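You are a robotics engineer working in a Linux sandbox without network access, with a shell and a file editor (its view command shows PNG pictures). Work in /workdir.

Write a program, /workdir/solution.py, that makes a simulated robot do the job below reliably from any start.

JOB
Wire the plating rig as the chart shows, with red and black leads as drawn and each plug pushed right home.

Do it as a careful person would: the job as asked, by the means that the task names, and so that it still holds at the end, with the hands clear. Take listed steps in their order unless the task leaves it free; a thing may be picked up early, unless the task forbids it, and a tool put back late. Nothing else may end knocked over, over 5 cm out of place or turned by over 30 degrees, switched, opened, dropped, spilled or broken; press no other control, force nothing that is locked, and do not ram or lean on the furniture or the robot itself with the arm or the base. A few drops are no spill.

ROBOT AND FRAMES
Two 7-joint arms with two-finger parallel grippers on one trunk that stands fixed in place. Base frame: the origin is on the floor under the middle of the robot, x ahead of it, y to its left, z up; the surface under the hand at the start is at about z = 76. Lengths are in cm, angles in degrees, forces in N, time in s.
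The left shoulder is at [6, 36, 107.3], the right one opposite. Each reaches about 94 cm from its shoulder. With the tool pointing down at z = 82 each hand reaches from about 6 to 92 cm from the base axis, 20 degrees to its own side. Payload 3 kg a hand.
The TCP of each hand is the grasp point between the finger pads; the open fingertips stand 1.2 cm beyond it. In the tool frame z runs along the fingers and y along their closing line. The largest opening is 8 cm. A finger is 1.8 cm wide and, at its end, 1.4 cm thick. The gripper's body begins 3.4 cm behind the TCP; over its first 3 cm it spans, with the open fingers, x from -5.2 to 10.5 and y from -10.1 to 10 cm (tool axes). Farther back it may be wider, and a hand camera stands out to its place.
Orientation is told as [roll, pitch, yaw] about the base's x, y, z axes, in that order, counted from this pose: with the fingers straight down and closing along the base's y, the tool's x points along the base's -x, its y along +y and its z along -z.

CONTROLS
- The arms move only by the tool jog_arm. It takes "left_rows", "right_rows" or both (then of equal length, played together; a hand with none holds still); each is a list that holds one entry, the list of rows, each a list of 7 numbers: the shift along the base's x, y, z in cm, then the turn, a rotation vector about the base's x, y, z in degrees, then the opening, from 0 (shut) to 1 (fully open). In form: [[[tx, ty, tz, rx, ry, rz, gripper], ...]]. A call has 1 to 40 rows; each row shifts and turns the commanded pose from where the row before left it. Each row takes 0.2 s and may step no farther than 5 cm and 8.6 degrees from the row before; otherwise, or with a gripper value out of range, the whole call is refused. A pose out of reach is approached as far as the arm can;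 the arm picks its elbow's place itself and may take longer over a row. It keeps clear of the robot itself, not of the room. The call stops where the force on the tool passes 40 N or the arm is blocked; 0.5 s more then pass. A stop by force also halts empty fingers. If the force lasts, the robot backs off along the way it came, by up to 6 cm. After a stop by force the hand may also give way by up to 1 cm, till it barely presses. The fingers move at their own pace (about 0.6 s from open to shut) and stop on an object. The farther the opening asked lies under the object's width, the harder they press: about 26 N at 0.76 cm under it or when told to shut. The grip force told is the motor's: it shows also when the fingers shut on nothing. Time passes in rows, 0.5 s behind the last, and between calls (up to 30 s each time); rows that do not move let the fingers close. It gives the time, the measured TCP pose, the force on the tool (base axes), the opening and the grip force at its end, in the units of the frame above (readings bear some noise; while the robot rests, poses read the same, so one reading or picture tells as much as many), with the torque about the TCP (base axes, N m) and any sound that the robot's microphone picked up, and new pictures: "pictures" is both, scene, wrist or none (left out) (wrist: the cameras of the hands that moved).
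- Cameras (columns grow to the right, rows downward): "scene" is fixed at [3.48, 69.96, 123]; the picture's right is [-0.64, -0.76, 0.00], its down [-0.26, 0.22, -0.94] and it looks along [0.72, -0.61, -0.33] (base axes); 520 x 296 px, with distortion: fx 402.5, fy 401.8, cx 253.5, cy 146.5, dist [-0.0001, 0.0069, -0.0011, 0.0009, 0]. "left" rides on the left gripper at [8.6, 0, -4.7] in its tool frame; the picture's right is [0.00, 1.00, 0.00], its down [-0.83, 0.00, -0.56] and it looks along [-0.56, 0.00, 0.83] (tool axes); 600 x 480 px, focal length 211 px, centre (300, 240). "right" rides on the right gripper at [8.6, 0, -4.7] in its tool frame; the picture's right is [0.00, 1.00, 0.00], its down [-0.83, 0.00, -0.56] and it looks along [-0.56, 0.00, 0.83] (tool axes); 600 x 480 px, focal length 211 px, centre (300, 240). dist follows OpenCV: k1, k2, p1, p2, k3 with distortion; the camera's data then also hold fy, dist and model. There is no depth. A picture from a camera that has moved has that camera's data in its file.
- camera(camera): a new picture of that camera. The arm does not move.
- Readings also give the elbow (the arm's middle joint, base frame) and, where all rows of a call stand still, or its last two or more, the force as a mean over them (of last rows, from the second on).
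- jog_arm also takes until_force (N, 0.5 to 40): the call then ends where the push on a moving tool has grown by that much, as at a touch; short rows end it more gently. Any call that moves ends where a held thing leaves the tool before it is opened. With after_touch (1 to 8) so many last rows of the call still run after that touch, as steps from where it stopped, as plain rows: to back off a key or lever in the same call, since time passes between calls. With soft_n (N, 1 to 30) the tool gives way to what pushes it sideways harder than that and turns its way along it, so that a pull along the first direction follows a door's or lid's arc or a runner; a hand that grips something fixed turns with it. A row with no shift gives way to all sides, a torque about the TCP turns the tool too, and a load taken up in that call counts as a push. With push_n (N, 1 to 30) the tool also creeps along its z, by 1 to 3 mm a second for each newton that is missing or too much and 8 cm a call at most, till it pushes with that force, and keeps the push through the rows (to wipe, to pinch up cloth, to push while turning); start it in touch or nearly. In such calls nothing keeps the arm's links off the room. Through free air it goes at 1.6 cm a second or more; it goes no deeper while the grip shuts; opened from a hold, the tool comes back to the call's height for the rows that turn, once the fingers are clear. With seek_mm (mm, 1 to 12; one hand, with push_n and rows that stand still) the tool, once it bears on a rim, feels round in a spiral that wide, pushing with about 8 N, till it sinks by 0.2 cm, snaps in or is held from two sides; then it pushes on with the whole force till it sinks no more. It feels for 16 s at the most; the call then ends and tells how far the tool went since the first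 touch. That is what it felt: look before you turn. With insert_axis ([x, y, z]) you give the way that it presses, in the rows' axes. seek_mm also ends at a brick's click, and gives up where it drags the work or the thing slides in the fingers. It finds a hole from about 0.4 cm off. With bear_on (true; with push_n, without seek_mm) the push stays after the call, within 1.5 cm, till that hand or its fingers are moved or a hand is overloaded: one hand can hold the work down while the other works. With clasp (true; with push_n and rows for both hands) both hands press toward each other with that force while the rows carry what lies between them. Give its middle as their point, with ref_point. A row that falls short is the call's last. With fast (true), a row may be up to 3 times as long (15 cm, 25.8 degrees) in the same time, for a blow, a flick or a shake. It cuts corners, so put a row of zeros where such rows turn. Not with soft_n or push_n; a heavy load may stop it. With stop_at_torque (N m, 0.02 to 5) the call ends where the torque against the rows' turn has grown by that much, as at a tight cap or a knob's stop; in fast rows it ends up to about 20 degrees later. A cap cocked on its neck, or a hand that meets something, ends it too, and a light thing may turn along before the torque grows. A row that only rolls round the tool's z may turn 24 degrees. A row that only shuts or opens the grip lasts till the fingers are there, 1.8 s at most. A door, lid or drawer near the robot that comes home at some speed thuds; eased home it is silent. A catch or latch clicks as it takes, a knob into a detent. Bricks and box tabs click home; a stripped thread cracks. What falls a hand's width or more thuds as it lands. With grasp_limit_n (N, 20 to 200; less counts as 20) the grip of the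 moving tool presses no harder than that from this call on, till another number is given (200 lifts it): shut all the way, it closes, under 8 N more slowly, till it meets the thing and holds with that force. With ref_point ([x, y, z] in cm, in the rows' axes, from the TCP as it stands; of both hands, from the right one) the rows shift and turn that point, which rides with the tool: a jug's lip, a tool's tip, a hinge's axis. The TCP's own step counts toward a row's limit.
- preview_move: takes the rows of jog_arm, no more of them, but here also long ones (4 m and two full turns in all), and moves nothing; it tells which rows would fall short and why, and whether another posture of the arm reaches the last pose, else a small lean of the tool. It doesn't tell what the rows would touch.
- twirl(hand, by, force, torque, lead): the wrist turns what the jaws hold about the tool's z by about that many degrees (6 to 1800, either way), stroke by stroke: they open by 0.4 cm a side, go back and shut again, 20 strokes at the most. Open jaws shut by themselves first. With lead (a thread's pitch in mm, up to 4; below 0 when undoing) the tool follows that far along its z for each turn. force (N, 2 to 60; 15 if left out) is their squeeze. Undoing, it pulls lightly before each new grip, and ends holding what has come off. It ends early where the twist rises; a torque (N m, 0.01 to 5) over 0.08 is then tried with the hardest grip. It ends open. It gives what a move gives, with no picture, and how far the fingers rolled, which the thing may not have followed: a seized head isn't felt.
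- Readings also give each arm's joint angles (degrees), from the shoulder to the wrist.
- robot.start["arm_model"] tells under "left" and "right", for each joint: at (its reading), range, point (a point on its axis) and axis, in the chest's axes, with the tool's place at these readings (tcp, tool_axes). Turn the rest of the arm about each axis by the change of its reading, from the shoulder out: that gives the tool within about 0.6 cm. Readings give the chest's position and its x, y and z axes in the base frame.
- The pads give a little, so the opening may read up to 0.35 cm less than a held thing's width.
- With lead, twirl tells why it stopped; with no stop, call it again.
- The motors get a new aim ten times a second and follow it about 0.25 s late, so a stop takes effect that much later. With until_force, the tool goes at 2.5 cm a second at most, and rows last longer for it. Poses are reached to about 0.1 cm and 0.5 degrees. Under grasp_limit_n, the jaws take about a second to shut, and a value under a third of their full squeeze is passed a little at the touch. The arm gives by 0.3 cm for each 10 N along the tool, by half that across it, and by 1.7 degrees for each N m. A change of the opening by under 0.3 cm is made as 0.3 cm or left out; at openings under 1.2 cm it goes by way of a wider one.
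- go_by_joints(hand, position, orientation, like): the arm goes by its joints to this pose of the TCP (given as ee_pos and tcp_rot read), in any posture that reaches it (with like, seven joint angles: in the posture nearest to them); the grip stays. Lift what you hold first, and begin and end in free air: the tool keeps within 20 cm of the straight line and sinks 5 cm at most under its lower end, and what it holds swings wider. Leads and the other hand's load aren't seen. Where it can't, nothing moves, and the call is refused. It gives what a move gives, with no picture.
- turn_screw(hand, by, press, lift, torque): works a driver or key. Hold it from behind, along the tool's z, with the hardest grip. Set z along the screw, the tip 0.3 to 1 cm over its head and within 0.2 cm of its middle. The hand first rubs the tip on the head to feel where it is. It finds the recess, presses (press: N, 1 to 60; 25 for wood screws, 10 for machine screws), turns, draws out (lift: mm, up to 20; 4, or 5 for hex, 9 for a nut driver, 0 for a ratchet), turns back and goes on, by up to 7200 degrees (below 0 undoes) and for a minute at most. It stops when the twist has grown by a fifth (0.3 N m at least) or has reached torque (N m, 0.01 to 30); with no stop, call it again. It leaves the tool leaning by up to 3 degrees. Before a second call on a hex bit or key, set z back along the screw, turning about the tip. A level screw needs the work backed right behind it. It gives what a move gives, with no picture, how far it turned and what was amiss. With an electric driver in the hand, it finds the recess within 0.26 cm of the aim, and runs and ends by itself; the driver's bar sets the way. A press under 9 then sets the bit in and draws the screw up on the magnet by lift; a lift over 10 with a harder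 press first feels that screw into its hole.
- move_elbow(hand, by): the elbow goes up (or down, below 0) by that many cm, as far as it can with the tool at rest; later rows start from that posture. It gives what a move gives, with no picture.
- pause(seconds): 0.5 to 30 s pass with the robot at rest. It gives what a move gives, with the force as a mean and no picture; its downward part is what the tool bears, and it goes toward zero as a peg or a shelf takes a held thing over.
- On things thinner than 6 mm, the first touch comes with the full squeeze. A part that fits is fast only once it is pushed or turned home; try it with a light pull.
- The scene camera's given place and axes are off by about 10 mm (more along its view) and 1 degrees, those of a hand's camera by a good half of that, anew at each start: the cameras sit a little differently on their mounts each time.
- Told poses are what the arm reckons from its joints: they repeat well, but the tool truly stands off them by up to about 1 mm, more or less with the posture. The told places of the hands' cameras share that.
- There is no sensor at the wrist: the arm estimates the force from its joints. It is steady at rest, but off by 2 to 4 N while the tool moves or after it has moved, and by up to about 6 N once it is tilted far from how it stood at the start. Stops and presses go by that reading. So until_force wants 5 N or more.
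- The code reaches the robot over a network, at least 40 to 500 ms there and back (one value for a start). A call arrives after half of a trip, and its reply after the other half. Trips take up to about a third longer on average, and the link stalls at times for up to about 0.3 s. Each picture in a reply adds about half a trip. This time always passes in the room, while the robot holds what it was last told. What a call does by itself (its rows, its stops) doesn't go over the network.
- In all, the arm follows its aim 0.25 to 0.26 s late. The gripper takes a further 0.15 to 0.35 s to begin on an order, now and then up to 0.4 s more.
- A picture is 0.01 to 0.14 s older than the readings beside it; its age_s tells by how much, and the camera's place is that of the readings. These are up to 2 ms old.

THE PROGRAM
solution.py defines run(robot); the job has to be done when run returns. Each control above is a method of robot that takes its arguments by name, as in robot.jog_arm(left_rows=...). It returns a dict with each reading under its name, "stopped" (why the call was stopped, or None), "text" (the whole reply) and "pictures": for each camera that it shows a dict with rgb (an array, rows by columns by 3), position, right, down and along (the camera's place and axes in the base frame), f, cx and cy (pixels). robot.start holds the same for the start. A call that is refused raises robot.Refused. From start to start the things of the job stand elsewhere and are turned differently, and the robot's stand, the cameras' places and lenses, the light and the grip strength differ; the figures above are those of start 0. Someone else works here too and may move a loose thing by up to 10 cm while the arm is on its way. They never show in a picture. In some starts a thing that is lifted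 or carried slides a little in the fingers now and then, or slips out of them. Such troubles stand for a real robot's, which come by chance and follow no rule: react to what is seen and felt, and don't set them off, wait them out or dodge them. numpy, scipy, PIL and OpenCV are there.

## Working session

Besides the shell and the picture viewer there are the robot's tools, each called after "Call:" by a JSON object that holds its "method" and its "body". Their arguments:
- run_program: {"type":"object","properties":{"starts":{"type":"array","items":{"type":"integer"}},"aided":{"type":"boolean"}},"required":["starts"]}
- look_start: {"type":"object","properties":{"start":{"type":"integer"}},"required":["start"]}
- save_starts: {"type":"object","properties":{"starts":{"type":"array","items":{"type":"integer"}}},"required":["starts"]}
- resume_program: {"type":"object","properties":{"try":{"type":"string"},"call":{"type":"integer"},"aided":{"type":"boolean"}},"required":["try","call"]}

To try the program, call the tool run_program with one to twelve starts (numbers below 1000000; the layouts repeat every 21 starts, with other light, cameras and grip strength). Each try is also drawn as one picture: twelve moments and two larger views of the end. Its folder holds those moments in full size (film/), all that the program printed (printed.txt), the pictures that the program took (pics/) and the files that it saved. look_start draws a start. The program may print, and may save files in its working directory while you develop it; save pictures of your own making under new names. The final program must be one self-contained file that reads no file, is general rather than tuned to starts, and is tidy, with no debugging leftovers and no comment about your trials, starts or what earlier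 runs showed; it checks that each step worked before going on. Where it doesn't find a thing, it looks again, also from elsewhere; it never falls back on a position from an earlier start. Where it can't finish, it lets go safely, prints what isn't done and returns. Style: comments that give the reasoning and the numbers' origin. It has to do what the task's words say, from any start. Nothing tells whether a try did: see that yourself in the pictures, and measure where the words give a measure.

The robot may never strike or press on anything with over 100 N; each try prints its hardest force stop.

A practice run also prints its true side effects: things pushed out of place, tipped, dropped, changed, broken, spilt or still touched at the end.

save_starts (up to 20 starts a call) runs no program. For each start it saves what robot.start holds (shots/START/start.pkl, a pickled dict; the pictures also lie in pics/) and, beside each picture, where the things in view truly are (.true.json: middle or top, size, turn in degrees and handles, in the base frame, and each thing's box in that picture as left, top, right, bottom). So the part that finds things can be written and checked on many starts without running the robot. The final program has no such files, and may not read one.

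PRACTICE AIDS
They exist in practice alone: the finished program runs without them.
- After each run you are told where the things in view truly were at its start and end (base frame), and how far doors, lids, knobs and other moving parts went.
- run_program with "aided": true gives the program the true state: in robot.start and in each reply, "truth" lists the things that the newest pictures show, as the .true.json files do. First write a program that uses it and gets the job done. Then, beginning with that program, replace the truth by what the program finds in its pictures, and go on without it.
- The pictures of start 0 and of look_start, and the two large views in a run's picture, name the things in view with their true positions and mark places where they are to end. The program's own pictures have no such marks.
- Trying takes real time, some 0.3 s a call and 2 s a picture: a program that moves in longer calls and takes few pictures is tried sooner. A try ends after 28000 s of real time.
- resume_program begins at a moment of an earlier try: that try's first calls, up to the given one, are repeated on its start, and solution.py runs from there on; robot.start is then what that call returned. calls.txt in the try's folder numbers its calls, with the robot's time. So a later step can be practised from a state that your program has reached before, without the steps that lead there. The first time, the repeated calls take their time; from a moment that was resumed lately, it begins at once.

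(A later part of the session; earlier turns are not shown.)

```bash
cd /workdir; grep -n -E '^##|thud' runs/016_start6/trace.txt | cut -c1-230 | head -90
```

```text
27:## rig at [79.01 -1.97 76.01], yaw -0.13; 58 sightings, 0.11 px [np.float64(-0.02), np.float64(-0.06)]
32:## heads: r(-15.9,14.6) 90 s1.56 c1.00 o0.0, r(-9.8,15.2) 88 s1.56 c1.00 o0.0, r(-4.6,17.0) 88 s1.52 c0.38 o0.0, b(-8.1,24.9) 90 s1.53 c0.00 o0.0, b(-14.8,25.8) 92 s1.48 c0.00 o0.0
33:## laying the black plug at (-14.8, 25.8) in the lane at (-16.5, 84.0) False 0.0 [-16.5  83.7   1.7  90.    0. ]
50:## heads: r(-9.8,15.2) 88 s1.56 c1.00 o0.0, r(-15.8,48.6) 96 s1.58 c1.00 o0.0, r(-4.6,17.0) 88 s1.56 c0.38 o0.0, b(-8.1,25.1) 90 s1.56 c0.00 o0.0
51:## laying the red plug at (-15.8, 48.6) in the lane at (-13.0, 81.0) False 0.0 [-13.   80.7   1.7  90.    0. ]
64:left n13 {} -> [-6.97, 45.15, 22.04, 0.13, 0.2] w2.58 F[-0.7, -0.3, -0.6] t106.8  ['thud, thud']
68:## heads: r(-9.8,15.0) 88 s1.57 c1.00 o0.0, r(-4.7,17.1) 88 s1.57 c0.68 o0.0, b(-8.1,25.1) 90 s1.55 c0.00 o0.0
69:## raking the black plug at (-8.1, 25.1)
79:## heads: r(-11.7,15.1) 98 s1.58 c1.00 o0.0, r(-4.7,17.0) 88 s1.53 c0.17 o0.0, b(-13.9,24.5) 110 s1.44 c0.00 o0.0
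80:## laying the black plug at (-13.9, 24.5) in the lane at (-9.5, 78.0) False -15.0 [-9.5 77.7  1.7 90.   0. ]
97:## heads: r(-12.4,15.1) 100 s1.57 c0.00 o0.0, r(-4.6,17.1) 86 s1.58 c0.10 o0.0
98:## laying the red plug at (-12.4, 15.1) in the lane at (-6.0, 75.0) False -15.0 [-6.  74.7  1.7 90.   0. ]
115:## ends: r(-6.9,34.8) -92 s1.58 c0.96 o0.0, r(-13.9,40.8) -94 s1.38 c0.00 o0.0, r(-6.3,-23.2) -92 s1.48 c0.25 o0.0, r(-4.6,16.8) 90 s1.53 c0.13 o0.0, b(-10.0,37.7) -90 s0.90 c0.00 o0.0
116:## raking the red plug at (-6.3, -23.2)
128:## ends: r(-7.0,34.6) -92 s1.55 c0.78 o0.0, r(-13.9,40.8) -94 s1.38 c0.00 o0.0, b(-10.0,37.7) -90 s1.21 c0.01 o0.0, r(-12.9,-22.9) -106 s1.49 c0.00 o0.0, r(-8.9,16.8) 94 s1.30 c0.00 o0.0, r(-6.0,74.8) 90 s1.10 c0.06 o0.0
129:## taking the red plug at (-12.9, -22.9) -106 right 15.0 to 8
142:## touch at 0.66
145:## pushed to 0.05 13 True
150:## gap 8 -0.0
153:## taking the red plug at (-9.7, 12.4) 74 right -15.0 to 5
165:## touch at 1.73
167:## seek to 0.72
170:## pushed to 0.19 17 True
175:## gap 5 -0.0
181:## ends: r(-6.9,34.8) -92 s1.58 c0.91 o0.0, r(-13.9,40.8) -94 s1.40 c0.00 o0.0, b(-10.0,38.0) -92 s1.26 c0.00 o0.0
182:## handing over the black plug at (-10.0, 38.0) -92 left 0.0 [-11.5 -13.1   1.6 -75.   22. ]
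197:## ends: b(-11.2,-14.2) -74 s1.45 c0.01 o0.0
198:## taking the black plug at (-11.2, -14.2) -74 right 0.0 to 9
211:## touch at 1.48
213:## seek to 0.53
216:## pushed to -0.05 10 True
221:## gap 9 -0.04
224:## taking the black plug at (-12.1, 7.3) 74 right 15.0 to 7
236:## touch at 1.27
238:## seek to 0.65
241:## pushed to 0.11 22 True
246:## gap 7 -0.04
252:## ends: r(-6.9,34.9) -94 s1.57 c0.02 o0.0, r(-13.9,40.7) -94 s1.45 c0.00 o0.0
253:## taking the red plug at (-6.9, 34.9) -94 left 0.0 to 4
265:## touch at 1.51
267:## seek to 0.53
270:## pushed to 0.01 13 True
275:## gap 4 0.04
278:## handing over the red plug at (-7.5, 35.1) 70 left 0.0 [-11.3  33.1   1.7  75.    0. ]
293:## taking the red plug at (-11.1, 33.4) 74 left 0.0 to 0
305:## touch at 1.02
307:## seek to 0.38
310:## pushed to -0.1 16 True
315:## gap 0 -0.0
320:## ends: r(-13.9,40.9) -96 s1.38 c0.00 o0.0
321:## taking the red plug at (-13.9, 40.9) -96 left 0.0 to 2
333:## touch at 1.67
335:## seek to 0.55
338:## pushed to 0.03 15 True
343:## gap 2 0.04
346:## taking the red plug at (-11.9, 47.2) 80 left 0.0 to 1
358:## touch at 1.57
360:## seek to 0.45
363:## pushed to -0.03 13 True
368:## gap 1 -0.0
373:## ends: 
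374:## trouble: no loose black lead is to be seen
379:## ends: 
380:## trouble: no loose black lead is to be seen
386:## ends: 
387:## trouble: no loose black lead is to be seen
393:## ends: 
394:## trouble: no loose black lead is to be seen
399:## ends: 
400:## trouble: no loose black lead is to be seen
406:## ends: 
407:## trouble: no loose black lead is to be seen
413:## ends: 
414:## trouble: no loose black lead is to be seen
419:## ends: 
420:## trouble: no loose black lead is to be seen
426:## ends: 
427:## trouble: no loose black lead is to be seen
433:## ends: 
434:## trouble: no loose black lead is to be seen
439:## ends: 
440:## trouble: no loose black lead is to be seen
446:## ends: 
447:## trouble: no loose black lead is to be seen
453:## ends: 
454:## trouble: no loose black lead is to be seen
459:## ends: 
460:## trouble: no loose black lead is to be seen
466:## ends: 
467:## trouble: no loose black lead is to be seen
```

```bash
cd /workdir; grep -n -E '^##|thud' runs/016_start0/trace.txt | cut -c1-230 | head -100; cat dev/sv3.py
```

```text
27:## rig at [78.99  3.04 76.01], yaw 0.02; 60 sightings, 0.14 px [np.float64(0.07), np.float64(-0.03)]
32:## heads: r(-10.2,14.4) 88 s1.56 c0.83 o0.0, r(-15.9,14.1) 90 s1.49 c0.00 o0.0, r(-2.4,15.4) 76 s1.43 c0.64 o0.0, b(-6.2,23.7) 86 s1.52 c0.00 o2.8, b(-10.6,25.1) 86 s1.49 c0.00 o0.0
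33:## laying the red plug at (-15.9, 14.1) in the lane at (-16.5, 84.0) False 0.0 [-16.5  83.7   1.7  90.    0. ]
50:## heads: r(-10.2,14.6) 88 s1.51 c0.75 o0.0, r(-2.3,15.5) 74 s1.51 c0.32 o0.0, b(-6.2,23.7) 86 s1.51 c0.00 o2.4, b(-10.5,25.1) 86 s1.51 c0.00 o0.0
51:## raking the black plug at (-10.5, 25.1)
61:## heads: r(-10.2,14.4) 88 s1.58 c1.00 o0.0, r(-2.4,15.6) 76 s1.41 c0.48 o0.0, b(-6.1,23.8) 86 s1.50 c0.00 o2.0, b(-10.8,25.1) 86 s1.52 c0.00 o0.0
62:## laying the black plug at (-10.8, 25.1) in the lane at (-13.0, 81.0) False 0.0 [-13.   80.7   1.7  90.    0. ]
79:## heads: r(-10.2,14.4) 88 s1.56 c0.00 o0.0, r(-2.4,15.4) 76 s1.49 c0.29 o0.0, b(-6.1,23.7) 86 s1.49 c0.00 o2.6
80:## raking the red plug at (-10.2, 14.4)
90:## heads: r(-2.3,15.5) 74 s1.54 c0.42 o0.0, r(-10.4,14.6) 86 s1.44 c0.00 o0.0, b(-6.2,23.8) 86 s1.51 c0.00 o2.0
91:## raking the red plug at (-10.4, 14.6)
101:## heads: r(-12.1,14.4) 88 s1.58 c0.00 o0.0, r(-2.4,15.5) 74 s1.47 c0.56 o0.0, b(-6.1,23.8) 86 s1.51 c0.00 o2.0
102:## laying the red plug at (-12.1, 14.4) in the lane at (-9.5, 78.0) False 0.0 [-9.5 77.7  1.7 90.   0. ]
119:## heads: r(-2.3,15.5) 76 s1.56 c0.31 o0.0, b(-6.1,23.7) 86 s1.49 c0.00 o2.8
120:## raking the red plug at (-2.3, 15.5)
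130:## heads: r(-8.9,15.7) 68 s1.49 c0.96 o0.0, b(-6.4,22.6) 62 s1.33 c0.00 o2.0
131:## raking the red plug at (-8.9, 15.7)
141:## heads: r(-11.1,16.2) 74 s1.53 c0.85 o0.0, b(-8.6,22.8) 60 s1.47 c0.00 o2.4
142:## laying the red plug at (-11.1, 16.2) in the lane at (-6.0, 75.0) False 0.0 [-6.  74.7  1.7 90.   0. ]
159:## ends: r(-9.5,37.9) -94 s1.49 c1.00 o0.0, r(-8.4,34.7) -100 s1.47 c1.00 o0.0, r(-16.7,43.6) -90 s1.39 c0.00 o0.0, b(-13.1,40.9) -90 s1.24 c0.00 o0.0, b(-6.7,39.6) 82 s1.21 c1.00 o0.0, b(-8.6,-0.9) -88 s1.26 c0.00 o0.0, r(-6.
160:## raking the black plug at (-8.6, -0.9)
170:## ends: r(-16.6,43.6) -90 s1.55 c0.00 o0.0, r(-9.6,37.8) -94 s1.42 c1.00 o0.0, r(-8.4,34.8) -100 s1.44 c1.00 o0.0, b(-6.9,38.9) 84 s1.21 c1.00 o0.0, b(-12.3,-0.9) -92 s1.27 c0.00 o0.0, b(-13.1,40.7) -92 s1.07 c0.00 o0.0, r(-6
171:## handing over the black plug at (-12.3, -0.9) -92 left 0.0 [-11.5 -17.1   1.6 -75.   22. ]
186:## ends: b(-11.4,-18.4) -78 s1.37 c0.00 o0.0, r(-10.6,17.5) -98 s1.46 c1.00 o0.0
187:## taking the black plug at (-11.4, -18.4) -78 right 0.0 to 9
200:## touch at 0.52
203:## pushed to -0.07 8 True
208:## gap 9 -0.04
211:## taking the black plug at (-9.1, 7.3) 70 right -15.0 to 7
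223:## touch at 1.42
225:## seek to 0.45
228:## pushed to -0.04 8 True
233:## gap 7 -0.04
239:## ends: r(-9.6,37.9) -94 s1.42 c1.00 o0.0, r(-7.2,52.3) 84 s1.55 c1.00 o0.0, b(-13.2,41.1) -90 s1.30 c0.08 o0.0, r(-16.8,43.7) -90 s1.28 c0.00 o0.0, r(-9.6,12.3) -94 s1.46 c0.00 o0.0
240:## raking the red plug at (-9.6, 12.3)
250:## ends: r(-16.7,43.7) -90 s1.32 c0.00 o0.0, b(-13.1,41.0) -92 s1.26 c0.00 o0.0, r(-8.9,37.9) -96 s1.17 c0.47 o0.0, r(-7.9,52.1) 90 s1.38 c0.70 o0.0, r(-12.6,12.5) -94 s1.40 c0.00 o0.0
251:## handing over the red plug at (-12.6, 12.5) -94 left 0.0 [-11.5  -4.5   1.6 -75.   22. ]
266:## ends: r(-11.4,-5.5) -76 s1.54 c0.00 o0.0, r(-10.1,29.8) -114 s1.19 c1.00 o0.0
267:## taking the red plug at (-11.4, -5.5) -76 right 0.0 to 8
280:## touch at 0.79
283:## pushed to 0.23 11 False
286:## pushed to -0.2 10 True
291:## gap 8 -0.0
294:## raking the red plug at (-9.2, 14.3)
302:## handing over the red plug at (-11.3, 14.1) 84 left 0.0 [-11.3  10.1   1.7  75.    0. ]
328:## trouble: there is no room for the fingers beside the red plug at (-11.3, 13.9)
333:## handing over the red plug at (-11.2, 14.2) 84 left 0.0 [-11.3  10.1   1.7  75.    0. ]
358:## trouble: there is no room for the fingers beside the red plug at (-11.2, 14.0)
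363:## handing over the red plug at (-11.4, 14.0) 84 left 0.0 [-11.3  10.1   1.7  75.    0. ]
386:## taking the red plug at (-11.2, 10.6) 74 right 0.0 to 5
399:## touch at 0.57
402:## pushed to -0.0 6 True
407:## gap 5 -0.0
413:## ends: r(-8.6,49.9) 86 s1.57 c0.15 o0.0, r(-16.7,43.8) -92 s1.31 c0.00 o0.0, b(-13.1,40.9) -92 s1.25 c0.00 o0.0, r(-15.7,10.4) -110 s1.52 c0.00 o0.0
414:## taking the red plug at (-15.7, 10.4) -110 left 0.0 to 4
426:## touch at 1.55
428:## seek to 0.52
431:## pushed to -0.02 16 True
436:## gap 4 0.04
439:## taking the red plug at (-9.6, 34.8) 74 left 0.0 to 0
451:## touch at 1.64
453:## seek to 0.64
456:## pushed to 0.07 16 True
461:## gap 0 -0.08
466:## ends: r(-16.7,43.9) -90 s1.58 c0.00 o0.0, b(-13.2,41.1) -90 s1.35 c0.12 o0.0
467:## taking the black plug at (-13.2, 41.1) -90 left 0.0 to 6
479:## touch at 1.56
481:## seek to 0.63
484:## pushed to 0.12 19 True
489:## gap 6 -0.0
492:## handing over the black plug at (-13.6, 24.8) 84 left 0.0 [-11.3  20.9   1.7  75.    0. ]
507:## taking the black plug at (-11.2, 21.4) 66 left 0.0 to 3
516:## trouble: the left hand fell short of its goal
522:## trouble: the left hand fell short of its goal
527:## handing over the black plug at (-8.4, 13.3) 52 left -15.0 [-11.3  20.9   1.7  75.    0. ]
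532:## trouble: the left hand stopped in row 3 (left hand): the force on the tool passed its limit at 40 N (the readings are from after the stop); the commanded pose is now the measured one
537:## taking the black plug at (-9.2, 10.5) 52 left -15.0 to 3
549:## touch at 2.15
551:## seek to 0.78
554:## pushed to -0.02 14 False
557:## pushed to -0.1 22 False
560:## pushed to -0.7 17 False
563:## pushed to -0.99 17 False
568:## gap 3 None
571:## gap 3 None
577:## trouble: the other end of the lead in RHEOSTAT OUT is not to be seen
583:## raking the black plug at (-2.1, 8.7)
591:## taking the black plug at (-4.2, 9.1) -8 left 0.0 to 3
603:## touch at 0.37
606:## pushed to 0.18 20 False
609:## pushed to -0.32 15 False
612:## pushed to -0.55 20 False
615:## pushed to -1.05 15 False
620:## gap 3 0.4
621:## pushing again 3
627:## trouble: the plug in POWER SUPPLY MINUS could not be taken again
634:## ends: r(-18.7,38.2) -90 s1.44 c0.00 o0.0, r(0.1,-32.4) 134 s0.93 c1.00 o1.4, r(-1.6,19.4) -74 s0.99 c1.00 o0.0
635:## raking the red plug at (-1.6, 19.4)
636:## trouble: the hand does not get at the red plug at (-1.6, 19.4)
641:## ends: r(-19.8,37.4) -90 s1.24 c0.00 o0.0, r(-1.5,18.9) -74 s0.94 c1.00 o0.0, r(-1.5,13.2) 74 s1.02 c1.00 o2.4, r(-0.1,-33.0) 124 s1.01 c1.00 o0.0
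# surveys on a common y axis: sv3.py run first last [cols] [cell]
exec(open('/workdir/dev/lib.py').read())
ims=[]
for arg in sys.argv[1].split(','):
  run,a,b=arg.split(':')
  for k,p in enumerate(load(run)):
    if int(a)<=k<=int(b) and p.tcp[2]>95:
        im,v=flat(p,((-24,3),(p.eye[1]-36,p.eye[1]+36)),float(sys.argv[3]) if len(sys.argv)>3 else .19,False)
        ims.append(label(im,'%s #%d'%(run[9:],k)))
grid(ims,int(sys.argv[2]))
```

```bash
cd /workdir; python3 dev/sv3.py 016_start6:8:16 2 .14
```

```text
(no output)
```

View /workdir/dev/a.png

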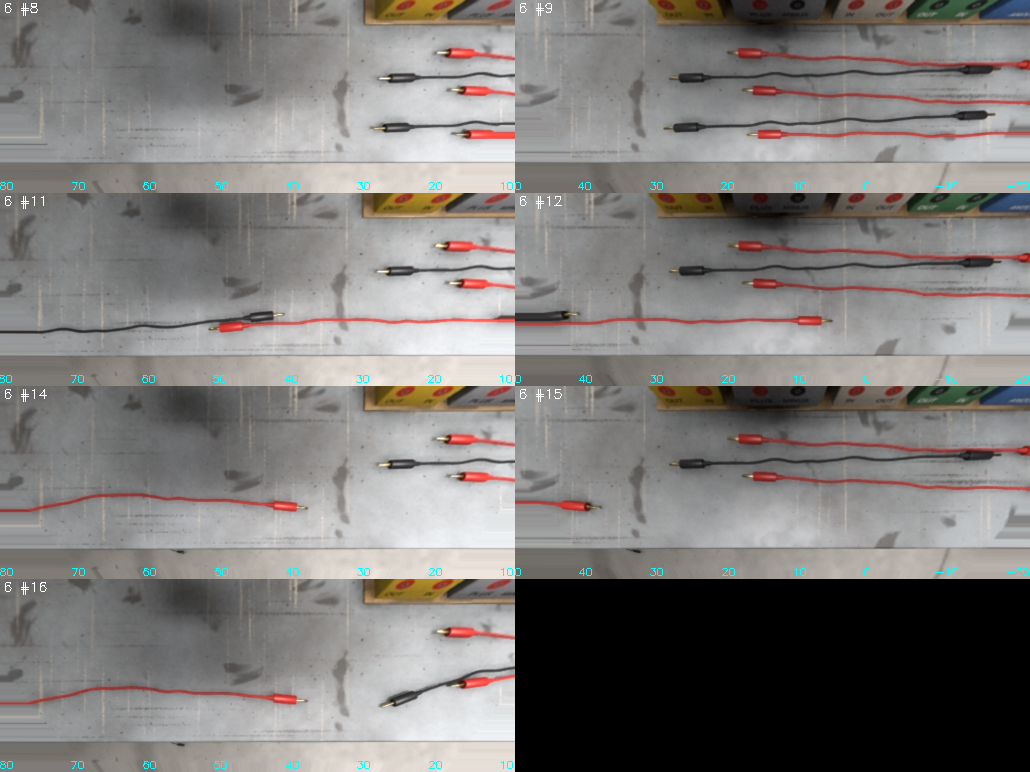

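```bash
cd /workdir; grep -n 'look' runs/016_start0/trace.txt | awk -F'[:#]' '{printf "%s:#%s ", $1,$3}' | cut -c1-1000; python3 dev/sv3.py 016_start0:21:44 3 .19
```

```text
3:#0 5:#1 7:#2 9:#3 12:#4 14:#5 16:#6 18:#7 29:#8 31:#9 35:#10 47:#11 49:#12 58:#13 60:#14 64:#15 76:#16 78:#17 87:#18 89:#19 98:#20 100:#21 104:#22 116:#23 118:#24 127:#25 129:#26 138:#27 140:#28 144:#29 156:#30 158:#31 167:#32 169:#33 173:#34 185:#35 190:#36 207:#37 210:#38 213:#39 232:#40 236:#41 238:#42 247:#43 249:#44 253:#45 265:#46 270:#47 290:#48 293:#49 301:#50 305:#51 313:#52 321:#53 332:#54 335:#55 343:#56 351:#57 362:#58 365:#59 373:#60 385:#61 389:#62 406:#63 410:#64 412:#65 416:#66 435:#67 438:#68 441:#69 460:#70 463:#71 465:#72 469:#73 488:#74 491:#75 494:#76 506:#77 509:#78 526:#79 529:#80 536:#81 539:#82 567:#83 570:#84 573:#85 576:#86 580:#87 582:#88 590:#89 593:#90 619:#91 631:#92 633:#93 638:#94 640:#95 644:#96 666:#97 671:#98 673:#99 684:#100 686:#101 690:#102 712:#103 716:#104 738:#105 742:#106 764:#107 768:#108 770:#109 775:#110 777:#111 788:#112 790:#113 795:#114 797:#115 802:#116 804:#117 815:#118 817:#119 821:#120 823:#121 827:#122 829:#123 840:#124 843:#125 8
```

View /workdir/dev/a.png

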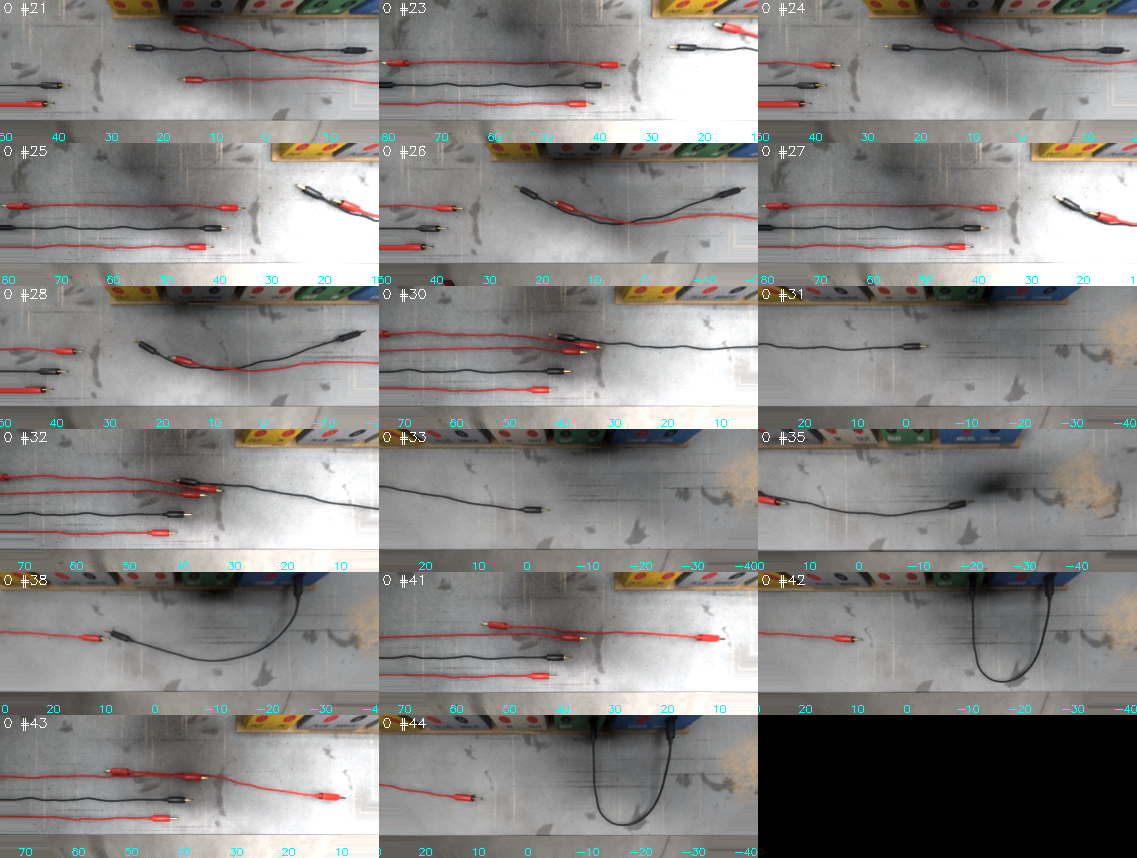

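```bash
cd /workdir; python3 dev/sv3.py 016_start0:46:88 3 .19; sed -n '302,330p;507,550p' runs/016_start0/trace.txt | cut -c1-190
```

```text
## handing over the red plug at (-11.3, 14.1) 84 left 0.0 [-11.3  10.1   1.7  75.    0. ]
right n15 {} -> [-31.06, -55.04, 31.97, 0.06, -0.0] w2.60 F[2.3, 0.4, 0.7] t535.4  
left n11 {} -> [-11.39, 13.81, 12.53, 83.66, -0.1] w2.55 F[0.6, 1.6, 2.0] t539.4  
look left #51
left n1 {} -> [-11.25, 13.62, 8.84, 84.16, -0.1] w2.55 F[-0.9, 1.6, -1.0] t542.2  
left n3 {} -> [-11.37, 13.64, 3.27, 84.16, -0.1] w2.55 F[0.5, 0.6, 2.3] t543.8  
left n7 {'until_force': 6} -> [-11.27, 13.73, 2.16, 83.66, -0.2] w2.55 F[0.4, 2.5, 3.1] t546.5 stopped in row 7 (left hand): F changed by as much as was asked; the comman 
left n1 {} -> [-11.37, 13.81, 2.08, 83.66, -0.0] w2.55 F[-0.7, 2.5, 3.7] t547.8  
left n3 {} -> [-11.35, 13.69, 2.02, 83.66, 0.3] w5.58 F[1.2, 2.4, 1.7] t549.8  
left n1 {} -> [-11.33, 13.71, 3.96, 83.56, 0.3] w5.58 F[0.1, 0.7, 0.2] t550.9  
left n3 {} -> [-11.41, 13.68, 12.61, 84.16, -0.1] w2.58 F[0.7, 0.5, 0.3] t552.5  
look left #52
left n1 {} -> [-11.25, 13.59, 8.75, 84.16, -0.1] w2.58 F[-1.1, 1.6, 0.7] t554.5  
left n3 {} -> [-11.38, 13.71, 3.29, 83.66, -0.1] w2.58 F[-1.8, 1.6, 1.8] t556.1  
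left n7 {'until_force': 6} -> [-11.27, 13.66, 2.16, 84.36, -0.1] w2.55 F[0.2, 2.0, 2.5] t558.6 stopped in row 7 (left hand): F changed by as much as was asked; the comman 
left n1 {} -> [-11.3, 13.68, 2.15, 84.36, -0.0] w2.55 F[1.0, 1.3, 4.4] t559.8  
left n3 {} -> [-11.33, 13.67, 2.02, 84.36, -0.0] w5.55 F[0.7, 1.3, 1.5] t561.8  
left n1 {} -> [-11.34, 13.68, 4.04, 84.36, 0.3] w5.55 F[1.7, 2.1, 0.2] t562.9  
left n3 {} -> [-11.26, 13.63, 12.5, 83.76, -0.2] w2.55 F[0.3, 1.6, 0.7] t564.5  
look left #53
left n1 {} -> [-11.34, 13.66, 8.78, 83.76, -0.2] w2.55 F[-2.1, 2.4, 0.5] t566.7  
left n3 {} -> [-11.37, 13.65, 3.36, 84.26, 0.2] w2.55 F[-1.8, 2.4, -0.4] t568.2  
left n7 {'until_force': 6} -> [-11.22, 13.65, 2.19, 84.26, 0.2] w2.55 F[-0.4, 1.8, 2.9] t570.6 stopped in row 7 (left hand): F changed by as much as was asked; the comman 
left n1 {} -> [-11.23, 13.59, 2.17, 84.26, -0.2] w2.55 F[-0.7, 2.0, 3.8] t571.8  
left n3 {} -> [-11.24, 13.58, 2.05, 84.26, -0.2] w5.55 F[-0.3, 1.4, 1.5] t573.7  
left n1 {} -> [-11.25, 13.63, 4.03, 84.26, -0.2] w5.55 F[0.7, 2.3, 0.5] t574.9  
## trouble: there is no room for the fingers beside the red plug at (-11.3, 13.9)
left n3 {} -> [-11.24, 13.62, 4.04, 84.26, -0.2] w5.55 F[0.5, 2.3, 1.0] t576.6  
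left n5 {} -> [-11.26, 13.66, 12.47, 84.26, -0.2] w5.55 F[0.7, 0.0, -0.6] t578.6  
## taking the black plug at (-11.2, 21.4) 66 left 0.0 to 3
left n9 {} -> [-11.63, 20.41, 12.56, 66.45, 22.1] w2.58 F[-0.5, 0.0, 1.4] t877.7  
look left #78
left n1 {} -> [-11.88, 20.37, 8.77, 65.75, 21.9] w2.58 F[0.0, 1.9, 3.0] t879.7  
left n3 {} -> [-11.73, 20.32, 3.15, 66.05, 21.7] w2.58 F[-0.1, 1.9, 3.6] t881.3  
left n7 {'until_force': 6} -> [-11.8, 20.34, 1.6, 66.05, 22.2] w2.58 F[-3.8, 0.0, 2.3] t883.7  
left n3 {} -> [-11.79, 20.33, 1.56, 65.85, 22.2] w1.35 F[-1.5, 0.1, 2.5] t890.0  ['inhand 1.59 -0.09 -0.87']
left n4 {} -> [-11.76, 20.38, 8.71, 65.85, 22.2] w1.35 F[0.2, 2.3, -0.7] t891.8  ['inhand 1.54 -0.08 -0.92']
left n11 {} -> [-5.33, 11.48, 8.33, 0.95, 21.5] w1.43 F[-4.5, 19.6, -5.3] t895.0  ['inhand 1.55 -0.08 -0.94']
## trouble: the left hand fell short of its goal
left n4 {} -> [-10.89, 11.51, 8.52, 0.45, 21.7] w1.43 F[7.2, 17.7, -6.2] t896.8  ['inhand 1.51 -0.08 -0.93']
left n3 {} -> [-11.2, 11.19, 3.67, 1.15, 21.9] w1.40 F[4.5, 13.0, 3.0] t898.4  ['inhand 1.52 -0.07 -0.88']
left n6 {'until_force': 6} -> [-11.18, 11.38, 2.07, 0.95, 21.9] w1.40 F[5.3, 12.5, 5.3] t900.6  ['inhand 1.50 -0.06 -0.88']
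left n3 {} -> [-10.9, 11.91, 2.2, 0.95, 22.2] w2.60 F[0.6, 1.6, 1.6] t903.8  
left n3 {} -> [-11.4, 11.58, 11.59, 1.15, 21.0] w2.77 F[4.1, 12.3, -11.4] t906.2  
## trouble: the left hand fell short of its goal
left n3 {} -> [-11.52, 10.83, 12.26, 0.55, 21.6] w2.55 F[0.5, 1.5, 0.3] t907.9 stopped in row 3 (left hand): the held thing left the tool; the commanded p 
left n1 {} -> [-11.53, 10.84, 12.43, 0.75, 21.5] w2.55 F[-1.0, 2.5, -0.2] t909.1  
left n3 {} -> [-7.03, 18.25, 22.08, -0.25, 0.1] w2.55 F[0.0, 1.4, -0.1] t910.9  
look left #79
## handing over the black plug at (-8.4, 13.3) 52 left -15.0 [-11.3  20.9   1.7  75.    0. ]
left n5 {} -> [-8.59, 12.95, 12.43, 37.35, -0.1] w2.55 F[-0.7, 1.7, 2.5] t914.1  
look left #80
left n1 {} -> [-8.75, 12.6, 8.87, 38.65, -0.0] w2.55 F[-1.9, 1.7, 2.9] t916.1  
left n3 {} -> [-8.76, 12.69, 4.34, 38.25, 0.9] w2.55 F[-5.4, 3.8, 3.3] t918.0 stopped in row 3 (left hand): F passed its limit at 40 N (the readings are  
## trouble: the left hand stopped in row 3 (left hand): the force on the tool passed its limit at 40 N (the readings are from after the stop); the commanded pose is now the measured one
left n3 {} -> [-8.61, 12.55, 4.74, 38.25, 0.8] w2.55 F[-0.6, 1.2, 1.5] t919.6  
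left n4 {} -> [-8.59, 12.53, 12.55, 38.15, 0.9] w2.55 F[-0.6, 2.6, -1.7] t921.4  
left n5 {} -> [-7.06, 4.13, 21.9, 0.15, -0.3] w2.55 F[0.4, 0.9, 1.4] t923.5  
look left #81
## taking the black plug at (-9.2, 10.5) 52 left -15.0 to 3
left n6 {} -> [-9.78, 9.73, 12.49, 37.39, 22.0] w2.55 F[-0.4, 0.3, 2.3] t926.8  
look left #82
left n1 {} -> [-9.95, 9.39, 8.91, 36.59, 22.0] w2.55 F[0.0, 2.0, 1.9] t928.7  
left n3 {} -> [-10.04, 9.6, 3.09, 37.29, 22.0] w2.55 F[-1.4, 1.7, 3.1] t930.4  
left n7 {'until_force': 6} -> [-9.93, 9.44, 1.56, 37.09, 21.9] w2.55 F[-1.5, 2.5, 1.9] t932.7  
left n3 {} -> [-9.96, 9.46, 1.57, 36.59, 21.9] w1.18 F[-0.7, 2.0, 3.7] t934.5  ['inhand 1.41 0.00 -0.98']
left n4 {} -> [-9.98, 9.51, 8.69, 36.79, 22.0] w1.18 F[-1.7, 0.9, 0.2] t936.2  ['inhand 1.45 0.03 -0.90']
left n7 {} -> [-5.66, 10.68, 8.81, 0.29, 21.6] w1.18 F[-12.9, 3.6, 1.2] t938.6  ['inhand 1.42 0.02 -0.92']
left n3 {} -> [-4.66, 10.42, 4.87, -0.31, 22.8] w1.20 F[-9.9, 1.6, 5.3] t940.2  ['inhand 1.03 -0.00 -0.38']
left n1 {} -> [-4.67, 10.56, 4.63, -0.21, 21.9] w1.20 F[-7.0, -2.0, 5.1] t941.4  ['inhand 0.93 0.05 -0.34']
left n10 {'until_force': 7} -> [-4.55, 10.65, 4.54, 0.09, 21.7] w1.20 F[-1.1, 1.3, 0.3] t943.0 stopped in row 3 (left hand): F changed by as much as was asked; the comman ['inhand 1.01 -0.04
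## touch at 2.15
left n3 {'seek_mm': 5, 'push_n': 9, 'insert_axis': [0.9999988043955057, -0.0015463529865996336, -0.0]} -> [-3.18, 10.42, 4.67, -0.21, 22.8] w1.20 F[-2.7, 1.3, 2.1] t953.3 stopped in row 3 (l
```

View /workdir/dev/a.png

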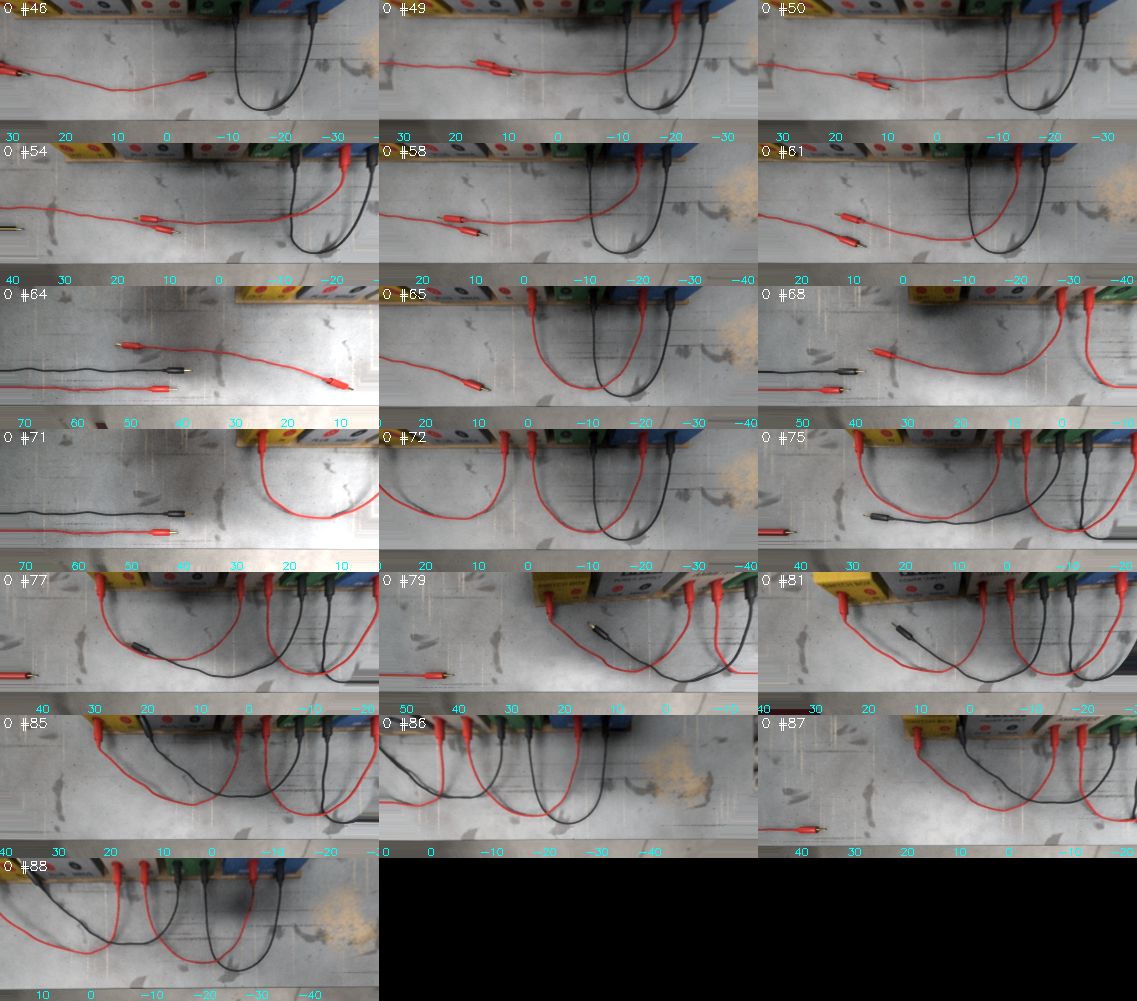

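```bash
cd /workdir; cat dev/lay.py; python3 dev/lay.py; grep -h -o -E "n3 \{\} -> .* w1\.[0-9]+ " runs/01[26]*/trace.txt | grep -o -E 'w1\.[0-9]+' | sort | uniq -c | tr '\n' ' '
```

```text
import pickle,time,json,sys
exec(''.join(open('src/%s.py'%n).read() for n in('p0_head','p1_hand','p2_rig','p3_leads')))
class R: pass
ims=[]
for i in range(21):
    r=R(); r.start=pickle.load(open('shots/%d/start.pkl'%i,'rb'))
    F=Frame(); H=[Hand(r,s,F) for s in('left','right')]
    P=[Picture(h,r.start['pictures'][h.side]) for h in H]
    F.place(*find_rig(P,76))
    for s in (4,2,1): adjust(F,H,[(p,find_sockets(p,s)) for p in P])
    V=[BenchView(p,((-21,3),(-39,39)),.125) for p in P]
    n=V[0].rgb.shape[1]//2
    a=np.hstack([V[1].rgb[:,:n]*110/np.median(V[1].rgb[:,:n]),V[0].rgb[:,n:]*110/np.median(V[0].rgb[:,n:])])
    a=np.ascontiguousarray(np.clip(a*1.3,0,255).astype(np.uint8)[::-1,::-1,::-1])
    cv2.putText(a,'%d y0=%.0f'%(i,F.origin[1]),(3,14),0,.5,(0,255,255),1)
    cv2.line(a,(0,int(13.7*8)),(20,int(13.7*8)),(0,255,0),1)
    ims.append(a)
cv2.imwrite('dev/a.png',np.vstack([np.hstack(ims[k:k+3]) for k in range(0,21,3)]))
      1 w1.10       4 w1.12      10 w1.13       9 w1.14     117 w1.15      10 w1.16      39 w1.17      92 w1.18      22 w1.19      55 w1.20       3 w1.21       1 w1.22       2 w1.35       1 w1.38       2 w1.40 
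```

View /workdir/dev/a.png

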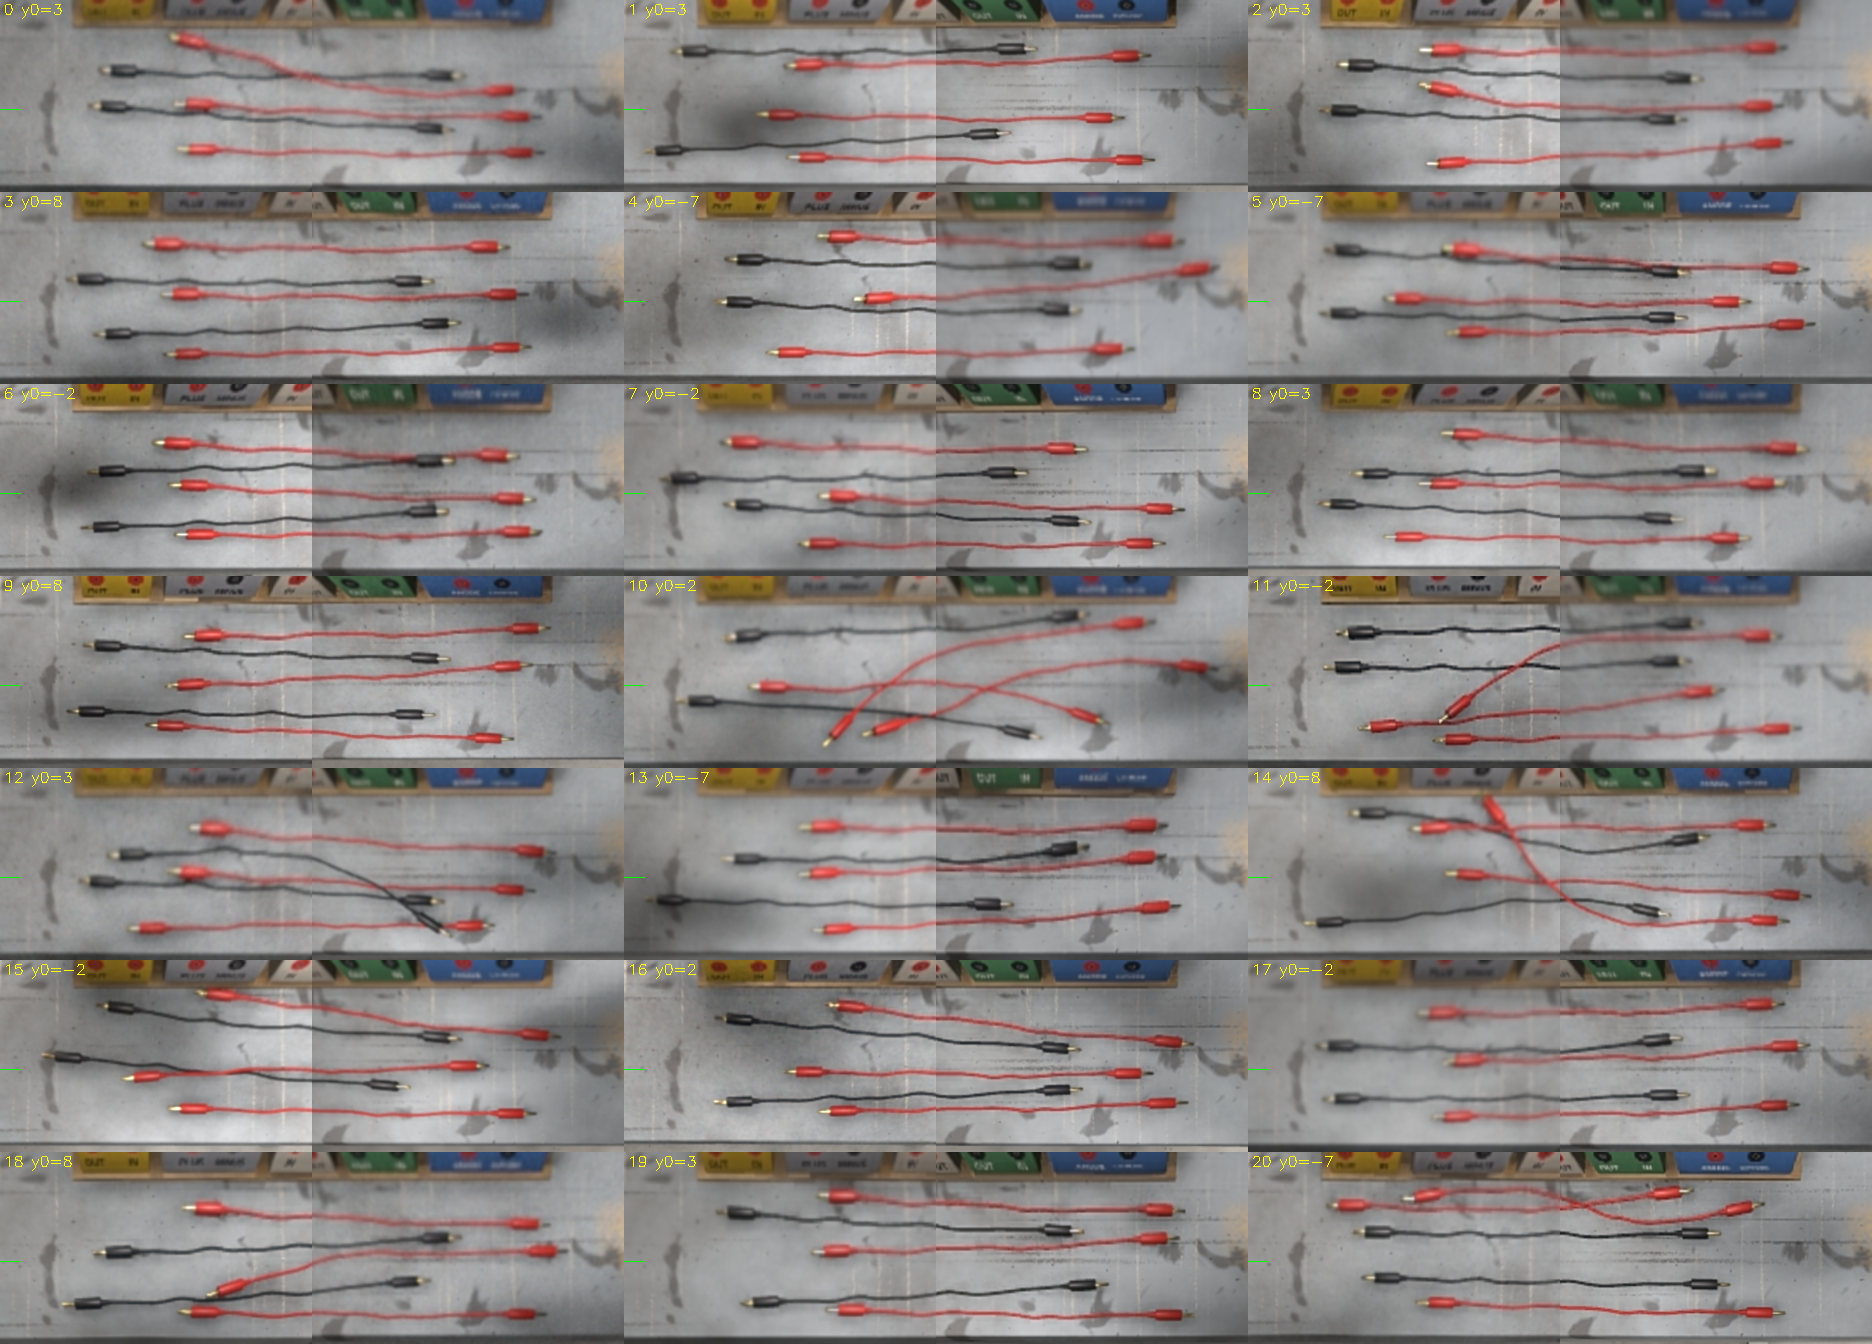

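```bash
cd /workdir; for f in e4 e5 e6; do echo "== $f"; cat dev/$f.py; done; for r in 007_start0 008_start0 009_start0 010_start0 010_start10; do echo == $r; head -c 1500 runs/$r/printed.txt; done
```

```text
== e4


def run(robot):
    job=resumed(robot,'007_start0',0); h=job.left
    for n in range(3):
        plugs=[p for p in job.survey(15).plugs(()) if 0<p.yaw<180 and p.middle[1]<30]
        plug=min(plugs,key=lambda p:abs(p.middle[1]-15)+.1*p.middle[0]); print(plug,crowding(plug))
        g=Grip(h,False,(22.,0.,22.)[n]); pose=g.pose(plug.middle,plug.yaw)
        job.fly(h,at_height(pose,FLY_Z)); h.look()
        h.move(pose+[0,0,2,0,0])
        for k in range(4):
            h.move(pose,step=.25,touch=6)
            over=h.pose[2]-pose[2]; print('over',round(over,2))
            if over<.15: break
            h.move(h.pose-[0,0,.12,0,0],step=.2)
            h.grip(5.6)
            h.move(pose+[0,0,2,0,0]); h.grip(2.3)
            h.move(at_height(pose,FLY_Z)); h.look(); h.move(pose+[0,0,2,0,0])
        print('width',h.grip(0))
        h.move(at_height(pose,CARRY_Z)); 
        e=g.pose([(-17,-8,-4)[n],72,.65],90)
        job.put_down(h,e,at_height(e,CARRY_Z)-[0,42,0,0,0])
    job.survey(15)
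== e5

HOIST_Z=42.0
def _show(job,tag):
    r=job.robot.camera(camera='scene')
    T=[(t['name'][:3],np.round(job.frame.from_base(np.array(t['centre'])),1).tolist()) for t in r['truth'] if t['name'].endswith('plug')]
    _CALLS.append('scene'); print(tag,[t for t in T if t[1][2]>1.5 or t[1][1]>31])
def hoist(job,hand,plug):
    cord=plug.view.cord(plug,22)
    top=np.array([np.clip(cord[-1][0],-13,-6),cord[-1][1]+3,HOIST_Z,*hand.pose[3:]])
    while hand.reach_margin(top)<1: top[1]+=hand.sign
    print('top',np.round(top,1))
    job.carry(hand,at_height(top,33),top)
def lay(job,hand,end,x):
    start=np.array([-10,42,HOIST_Z,*end[3:]])
    job.carry(hand,start)
    _show(job,'hang0'); _show(job,'hang1')
    start[0]=max(x,-14)
    job.carry(hand,start,start+[0,3,-6,0,0],at_height(end,CARRY_Z)-[0,6,0,0,0],at_height(end,CARRY_Z))
def run(robot):
    job=Job(robot); job.calibrate(); self=job
    lanes=[(-16.0, 84.0), (-12.0, 80.0), (-8.0, 76.0), (-4.0, 72.0)]
    for _ in range(12):
        try:
            heads = [plug for plug in self.loose_plugs([45, 14], 0) if 0 < plug.yaw < 180 and plug.middle[1] < 60]
            print("heads:", ", ".join(f"{p} {p.yaw:.0f} s{p.score:.2f} c{crowding(p):.2f} o{p.view.covered(p):.1f}" for p in heads))
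            if len(heads)<=1 or not lanes: break
            def ways(plug):
                found = [(grip, self.lane_end(grip, lanes[0])) for grip in self.grips(plug.middle, plug.yaw, [self.left])]
                return [way for way in found if way[1] is not None]
            plug = min(heads, key=lambda plug: plug.middle[0] + self.trouble_with(plug) + 6 * min(plug.view.covered(plug), 1.0) + (0 if ways(plug) else 5))
            if not ways(plug):
                print("raking the", plug); self.rake(plug); continue
            grip, end = max(ways(plug), key=lambda way: round(way[1][1] / 3))
            print("laying the", plug, "in the lane at", lanes[0], grip.backwards, grip.lean, np.round(end, 1))
            self.take(grip, plug)
            hoist(job,self.left,plug); _show(job,'top')
            lay(job,self.left,end,lanes[0][0])
            self.put_down(self.left,end); lanes.pop(0); _show(job,'laid')
        except Trouble as t: self.recover(t)
    self.survey(62)
== e6

def _truth(job):
    r=job.robot.camera(camera='scene'); _CALLS.append('scene')
    return [(t['name'][:1],*np.round(job.frame.from_base(np.array(t['centre'])),0).astype(int).tolist()) for t in r['truth'] if t['name'].endswith('plug')]
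def run(robot):
    job=Job(robot); job.calibrate(); self=job
    lanes=[(-16.5, 84.0), (-13.0, 80.0), (-9.5, 76.0), (-6.0, 72.0)]
    for _ in range(14):
        try:
            heads = [plug for plug in self.loose_plugs([45, 14], 0) if 0 < plug.yaw < 180 and plug.middle[1] < 60]
            print("heads:", ", ".join(f"{p.colour[0]}({p.middle[0]:.1f},{p.middle[1]:.1f}) {p.yaw:.0f} s{p.score:.2f} c{crowding(p):.2f} o{p.view.covered(p):.1f}" for p in heads))
            if len(heads)<=1 or not lanes: break
            def ways(plug):
                found = [(grip, self.lane_end(grip, lanes[0])) for grip in self.grips(plug.middle, plug.yaw, [self.left]) if grip.lean==0]
                return [way for way in found if way[1] is not None]
            plug = min(heads, key=lambda plug: plug.middle[0] + self.trouble_with(plug) - 4*crowding(plug))
            if not ways(plug):
                print("raking the", plug); self.rake(plug); continue
            grip, end = max(ways(plug), key=lambda way: round(way[1][1] / 3))
            grip.rise+=0.4; end[2]+=0.4; grip.along=-0.3
            print("laying the", plug, "in the lane at", lanes[0], grip.backwards, grip.lean, np.round(end, 1))
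            self.take(grip, plug)
            entry = grip.pose([lanes[0][0], max(plug.middle[1] + 8, 34), 0], 90.0)
            self.carry(self.left, at_height(entry, CARRY_Z), at_height(end, CARRY_Z))
            self.put_down(self.left,end); lanes.pop(0)
        except Trouble as t: self.recover(t)
    self.survey(62)
== 007_start0
rig at [78.97  3.03 75.97], yaw -0.05; 61 sightings, 0.14 px
laying the red plug at (-15.9, 13.9) in the lane at -4.0 False 0.0 [-4.3 72.9  1.3 75.   0. ]
raking the red plug at (-10.0, 14.5)
raking the black plug at (-6.1, 23.7)
raking the red plug at (-4.3, 15.9)
laying the red plug at (-15.4, 14.4) in the lane at -8.0 False 0.0 [-8.  74.9  1.3 90.   0. ]
trouble: a finger came down on something beside the red plug at (-15.4, 14.4)
laying the red plug at (-15.3, 14.6) in the lane at -8.0 False 0.0 [-8.  74.9  1.3 90.   0. ]
trouble: a finger came down on something beside the red plug at (-15.3, 14.6)
laying the red plug at (-15.3, 14.6) in the lane at -8.0 False 0.0 [-8.  74.9  1.3 90.   0. ]
trouble: a finger came down on something beside the red plug at (-15.3, 14.6)
laying the red plug at (-15.2, 14.6) in the lane at -8.0 False 0.0 [-8.  74.9  1.3 90.   0. ]
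laying the black plug at (-12.1, 24.9) in the lane at -12.0 False 22.0 [-12.   80.9   1.6  90.   22. ]
laying the red plug at (-10.3, 41.6) in the lane at -16.0 False 22.0 [-16.   80.9   1.6  90.   22. ]
trouble: the red plug at (-10.3, 41.6) is no longer there
laying the red plug at (-10.4, 40.9) in the lane at -16.0 False 22.0 [-16.   80.9   1.6  90.   22. ]
trouble: the red plug at (-10.4, 40.9) is no longer there
laying the red plug at (-10.4, 41.0) in the lane at -16.0 False 22.0 [-16.   80.9   1.6  90.   22. ]
trouble: the red plug at (-10.4, 41.0) is no longer there
laying the red plug at (-10.4, 40.7) in the == 008_start0
Traceback (most recent call last):
  File "solution.py", line 933, in run
    try: _run0(robot)
         ~~~~~^^^^^^^
  File "solution.py", line 888, in run
    plug=min(plugs,key=lambda p:abs(p.middle[1]-15)+.1*p.middle[0]); print(plug,crowding(plug))
ValueError: min() iterable argument is empty
== 009_start0
not done AMMETER OUT could not be plugged
troubles 17 rakes 4 relays 2 seeks 1
== 010_start0
troubles 0 rakes 4 relays 0 seeks 0
== 010_start10
troubles 7 rakes 1 relays 0 seeks 0
```

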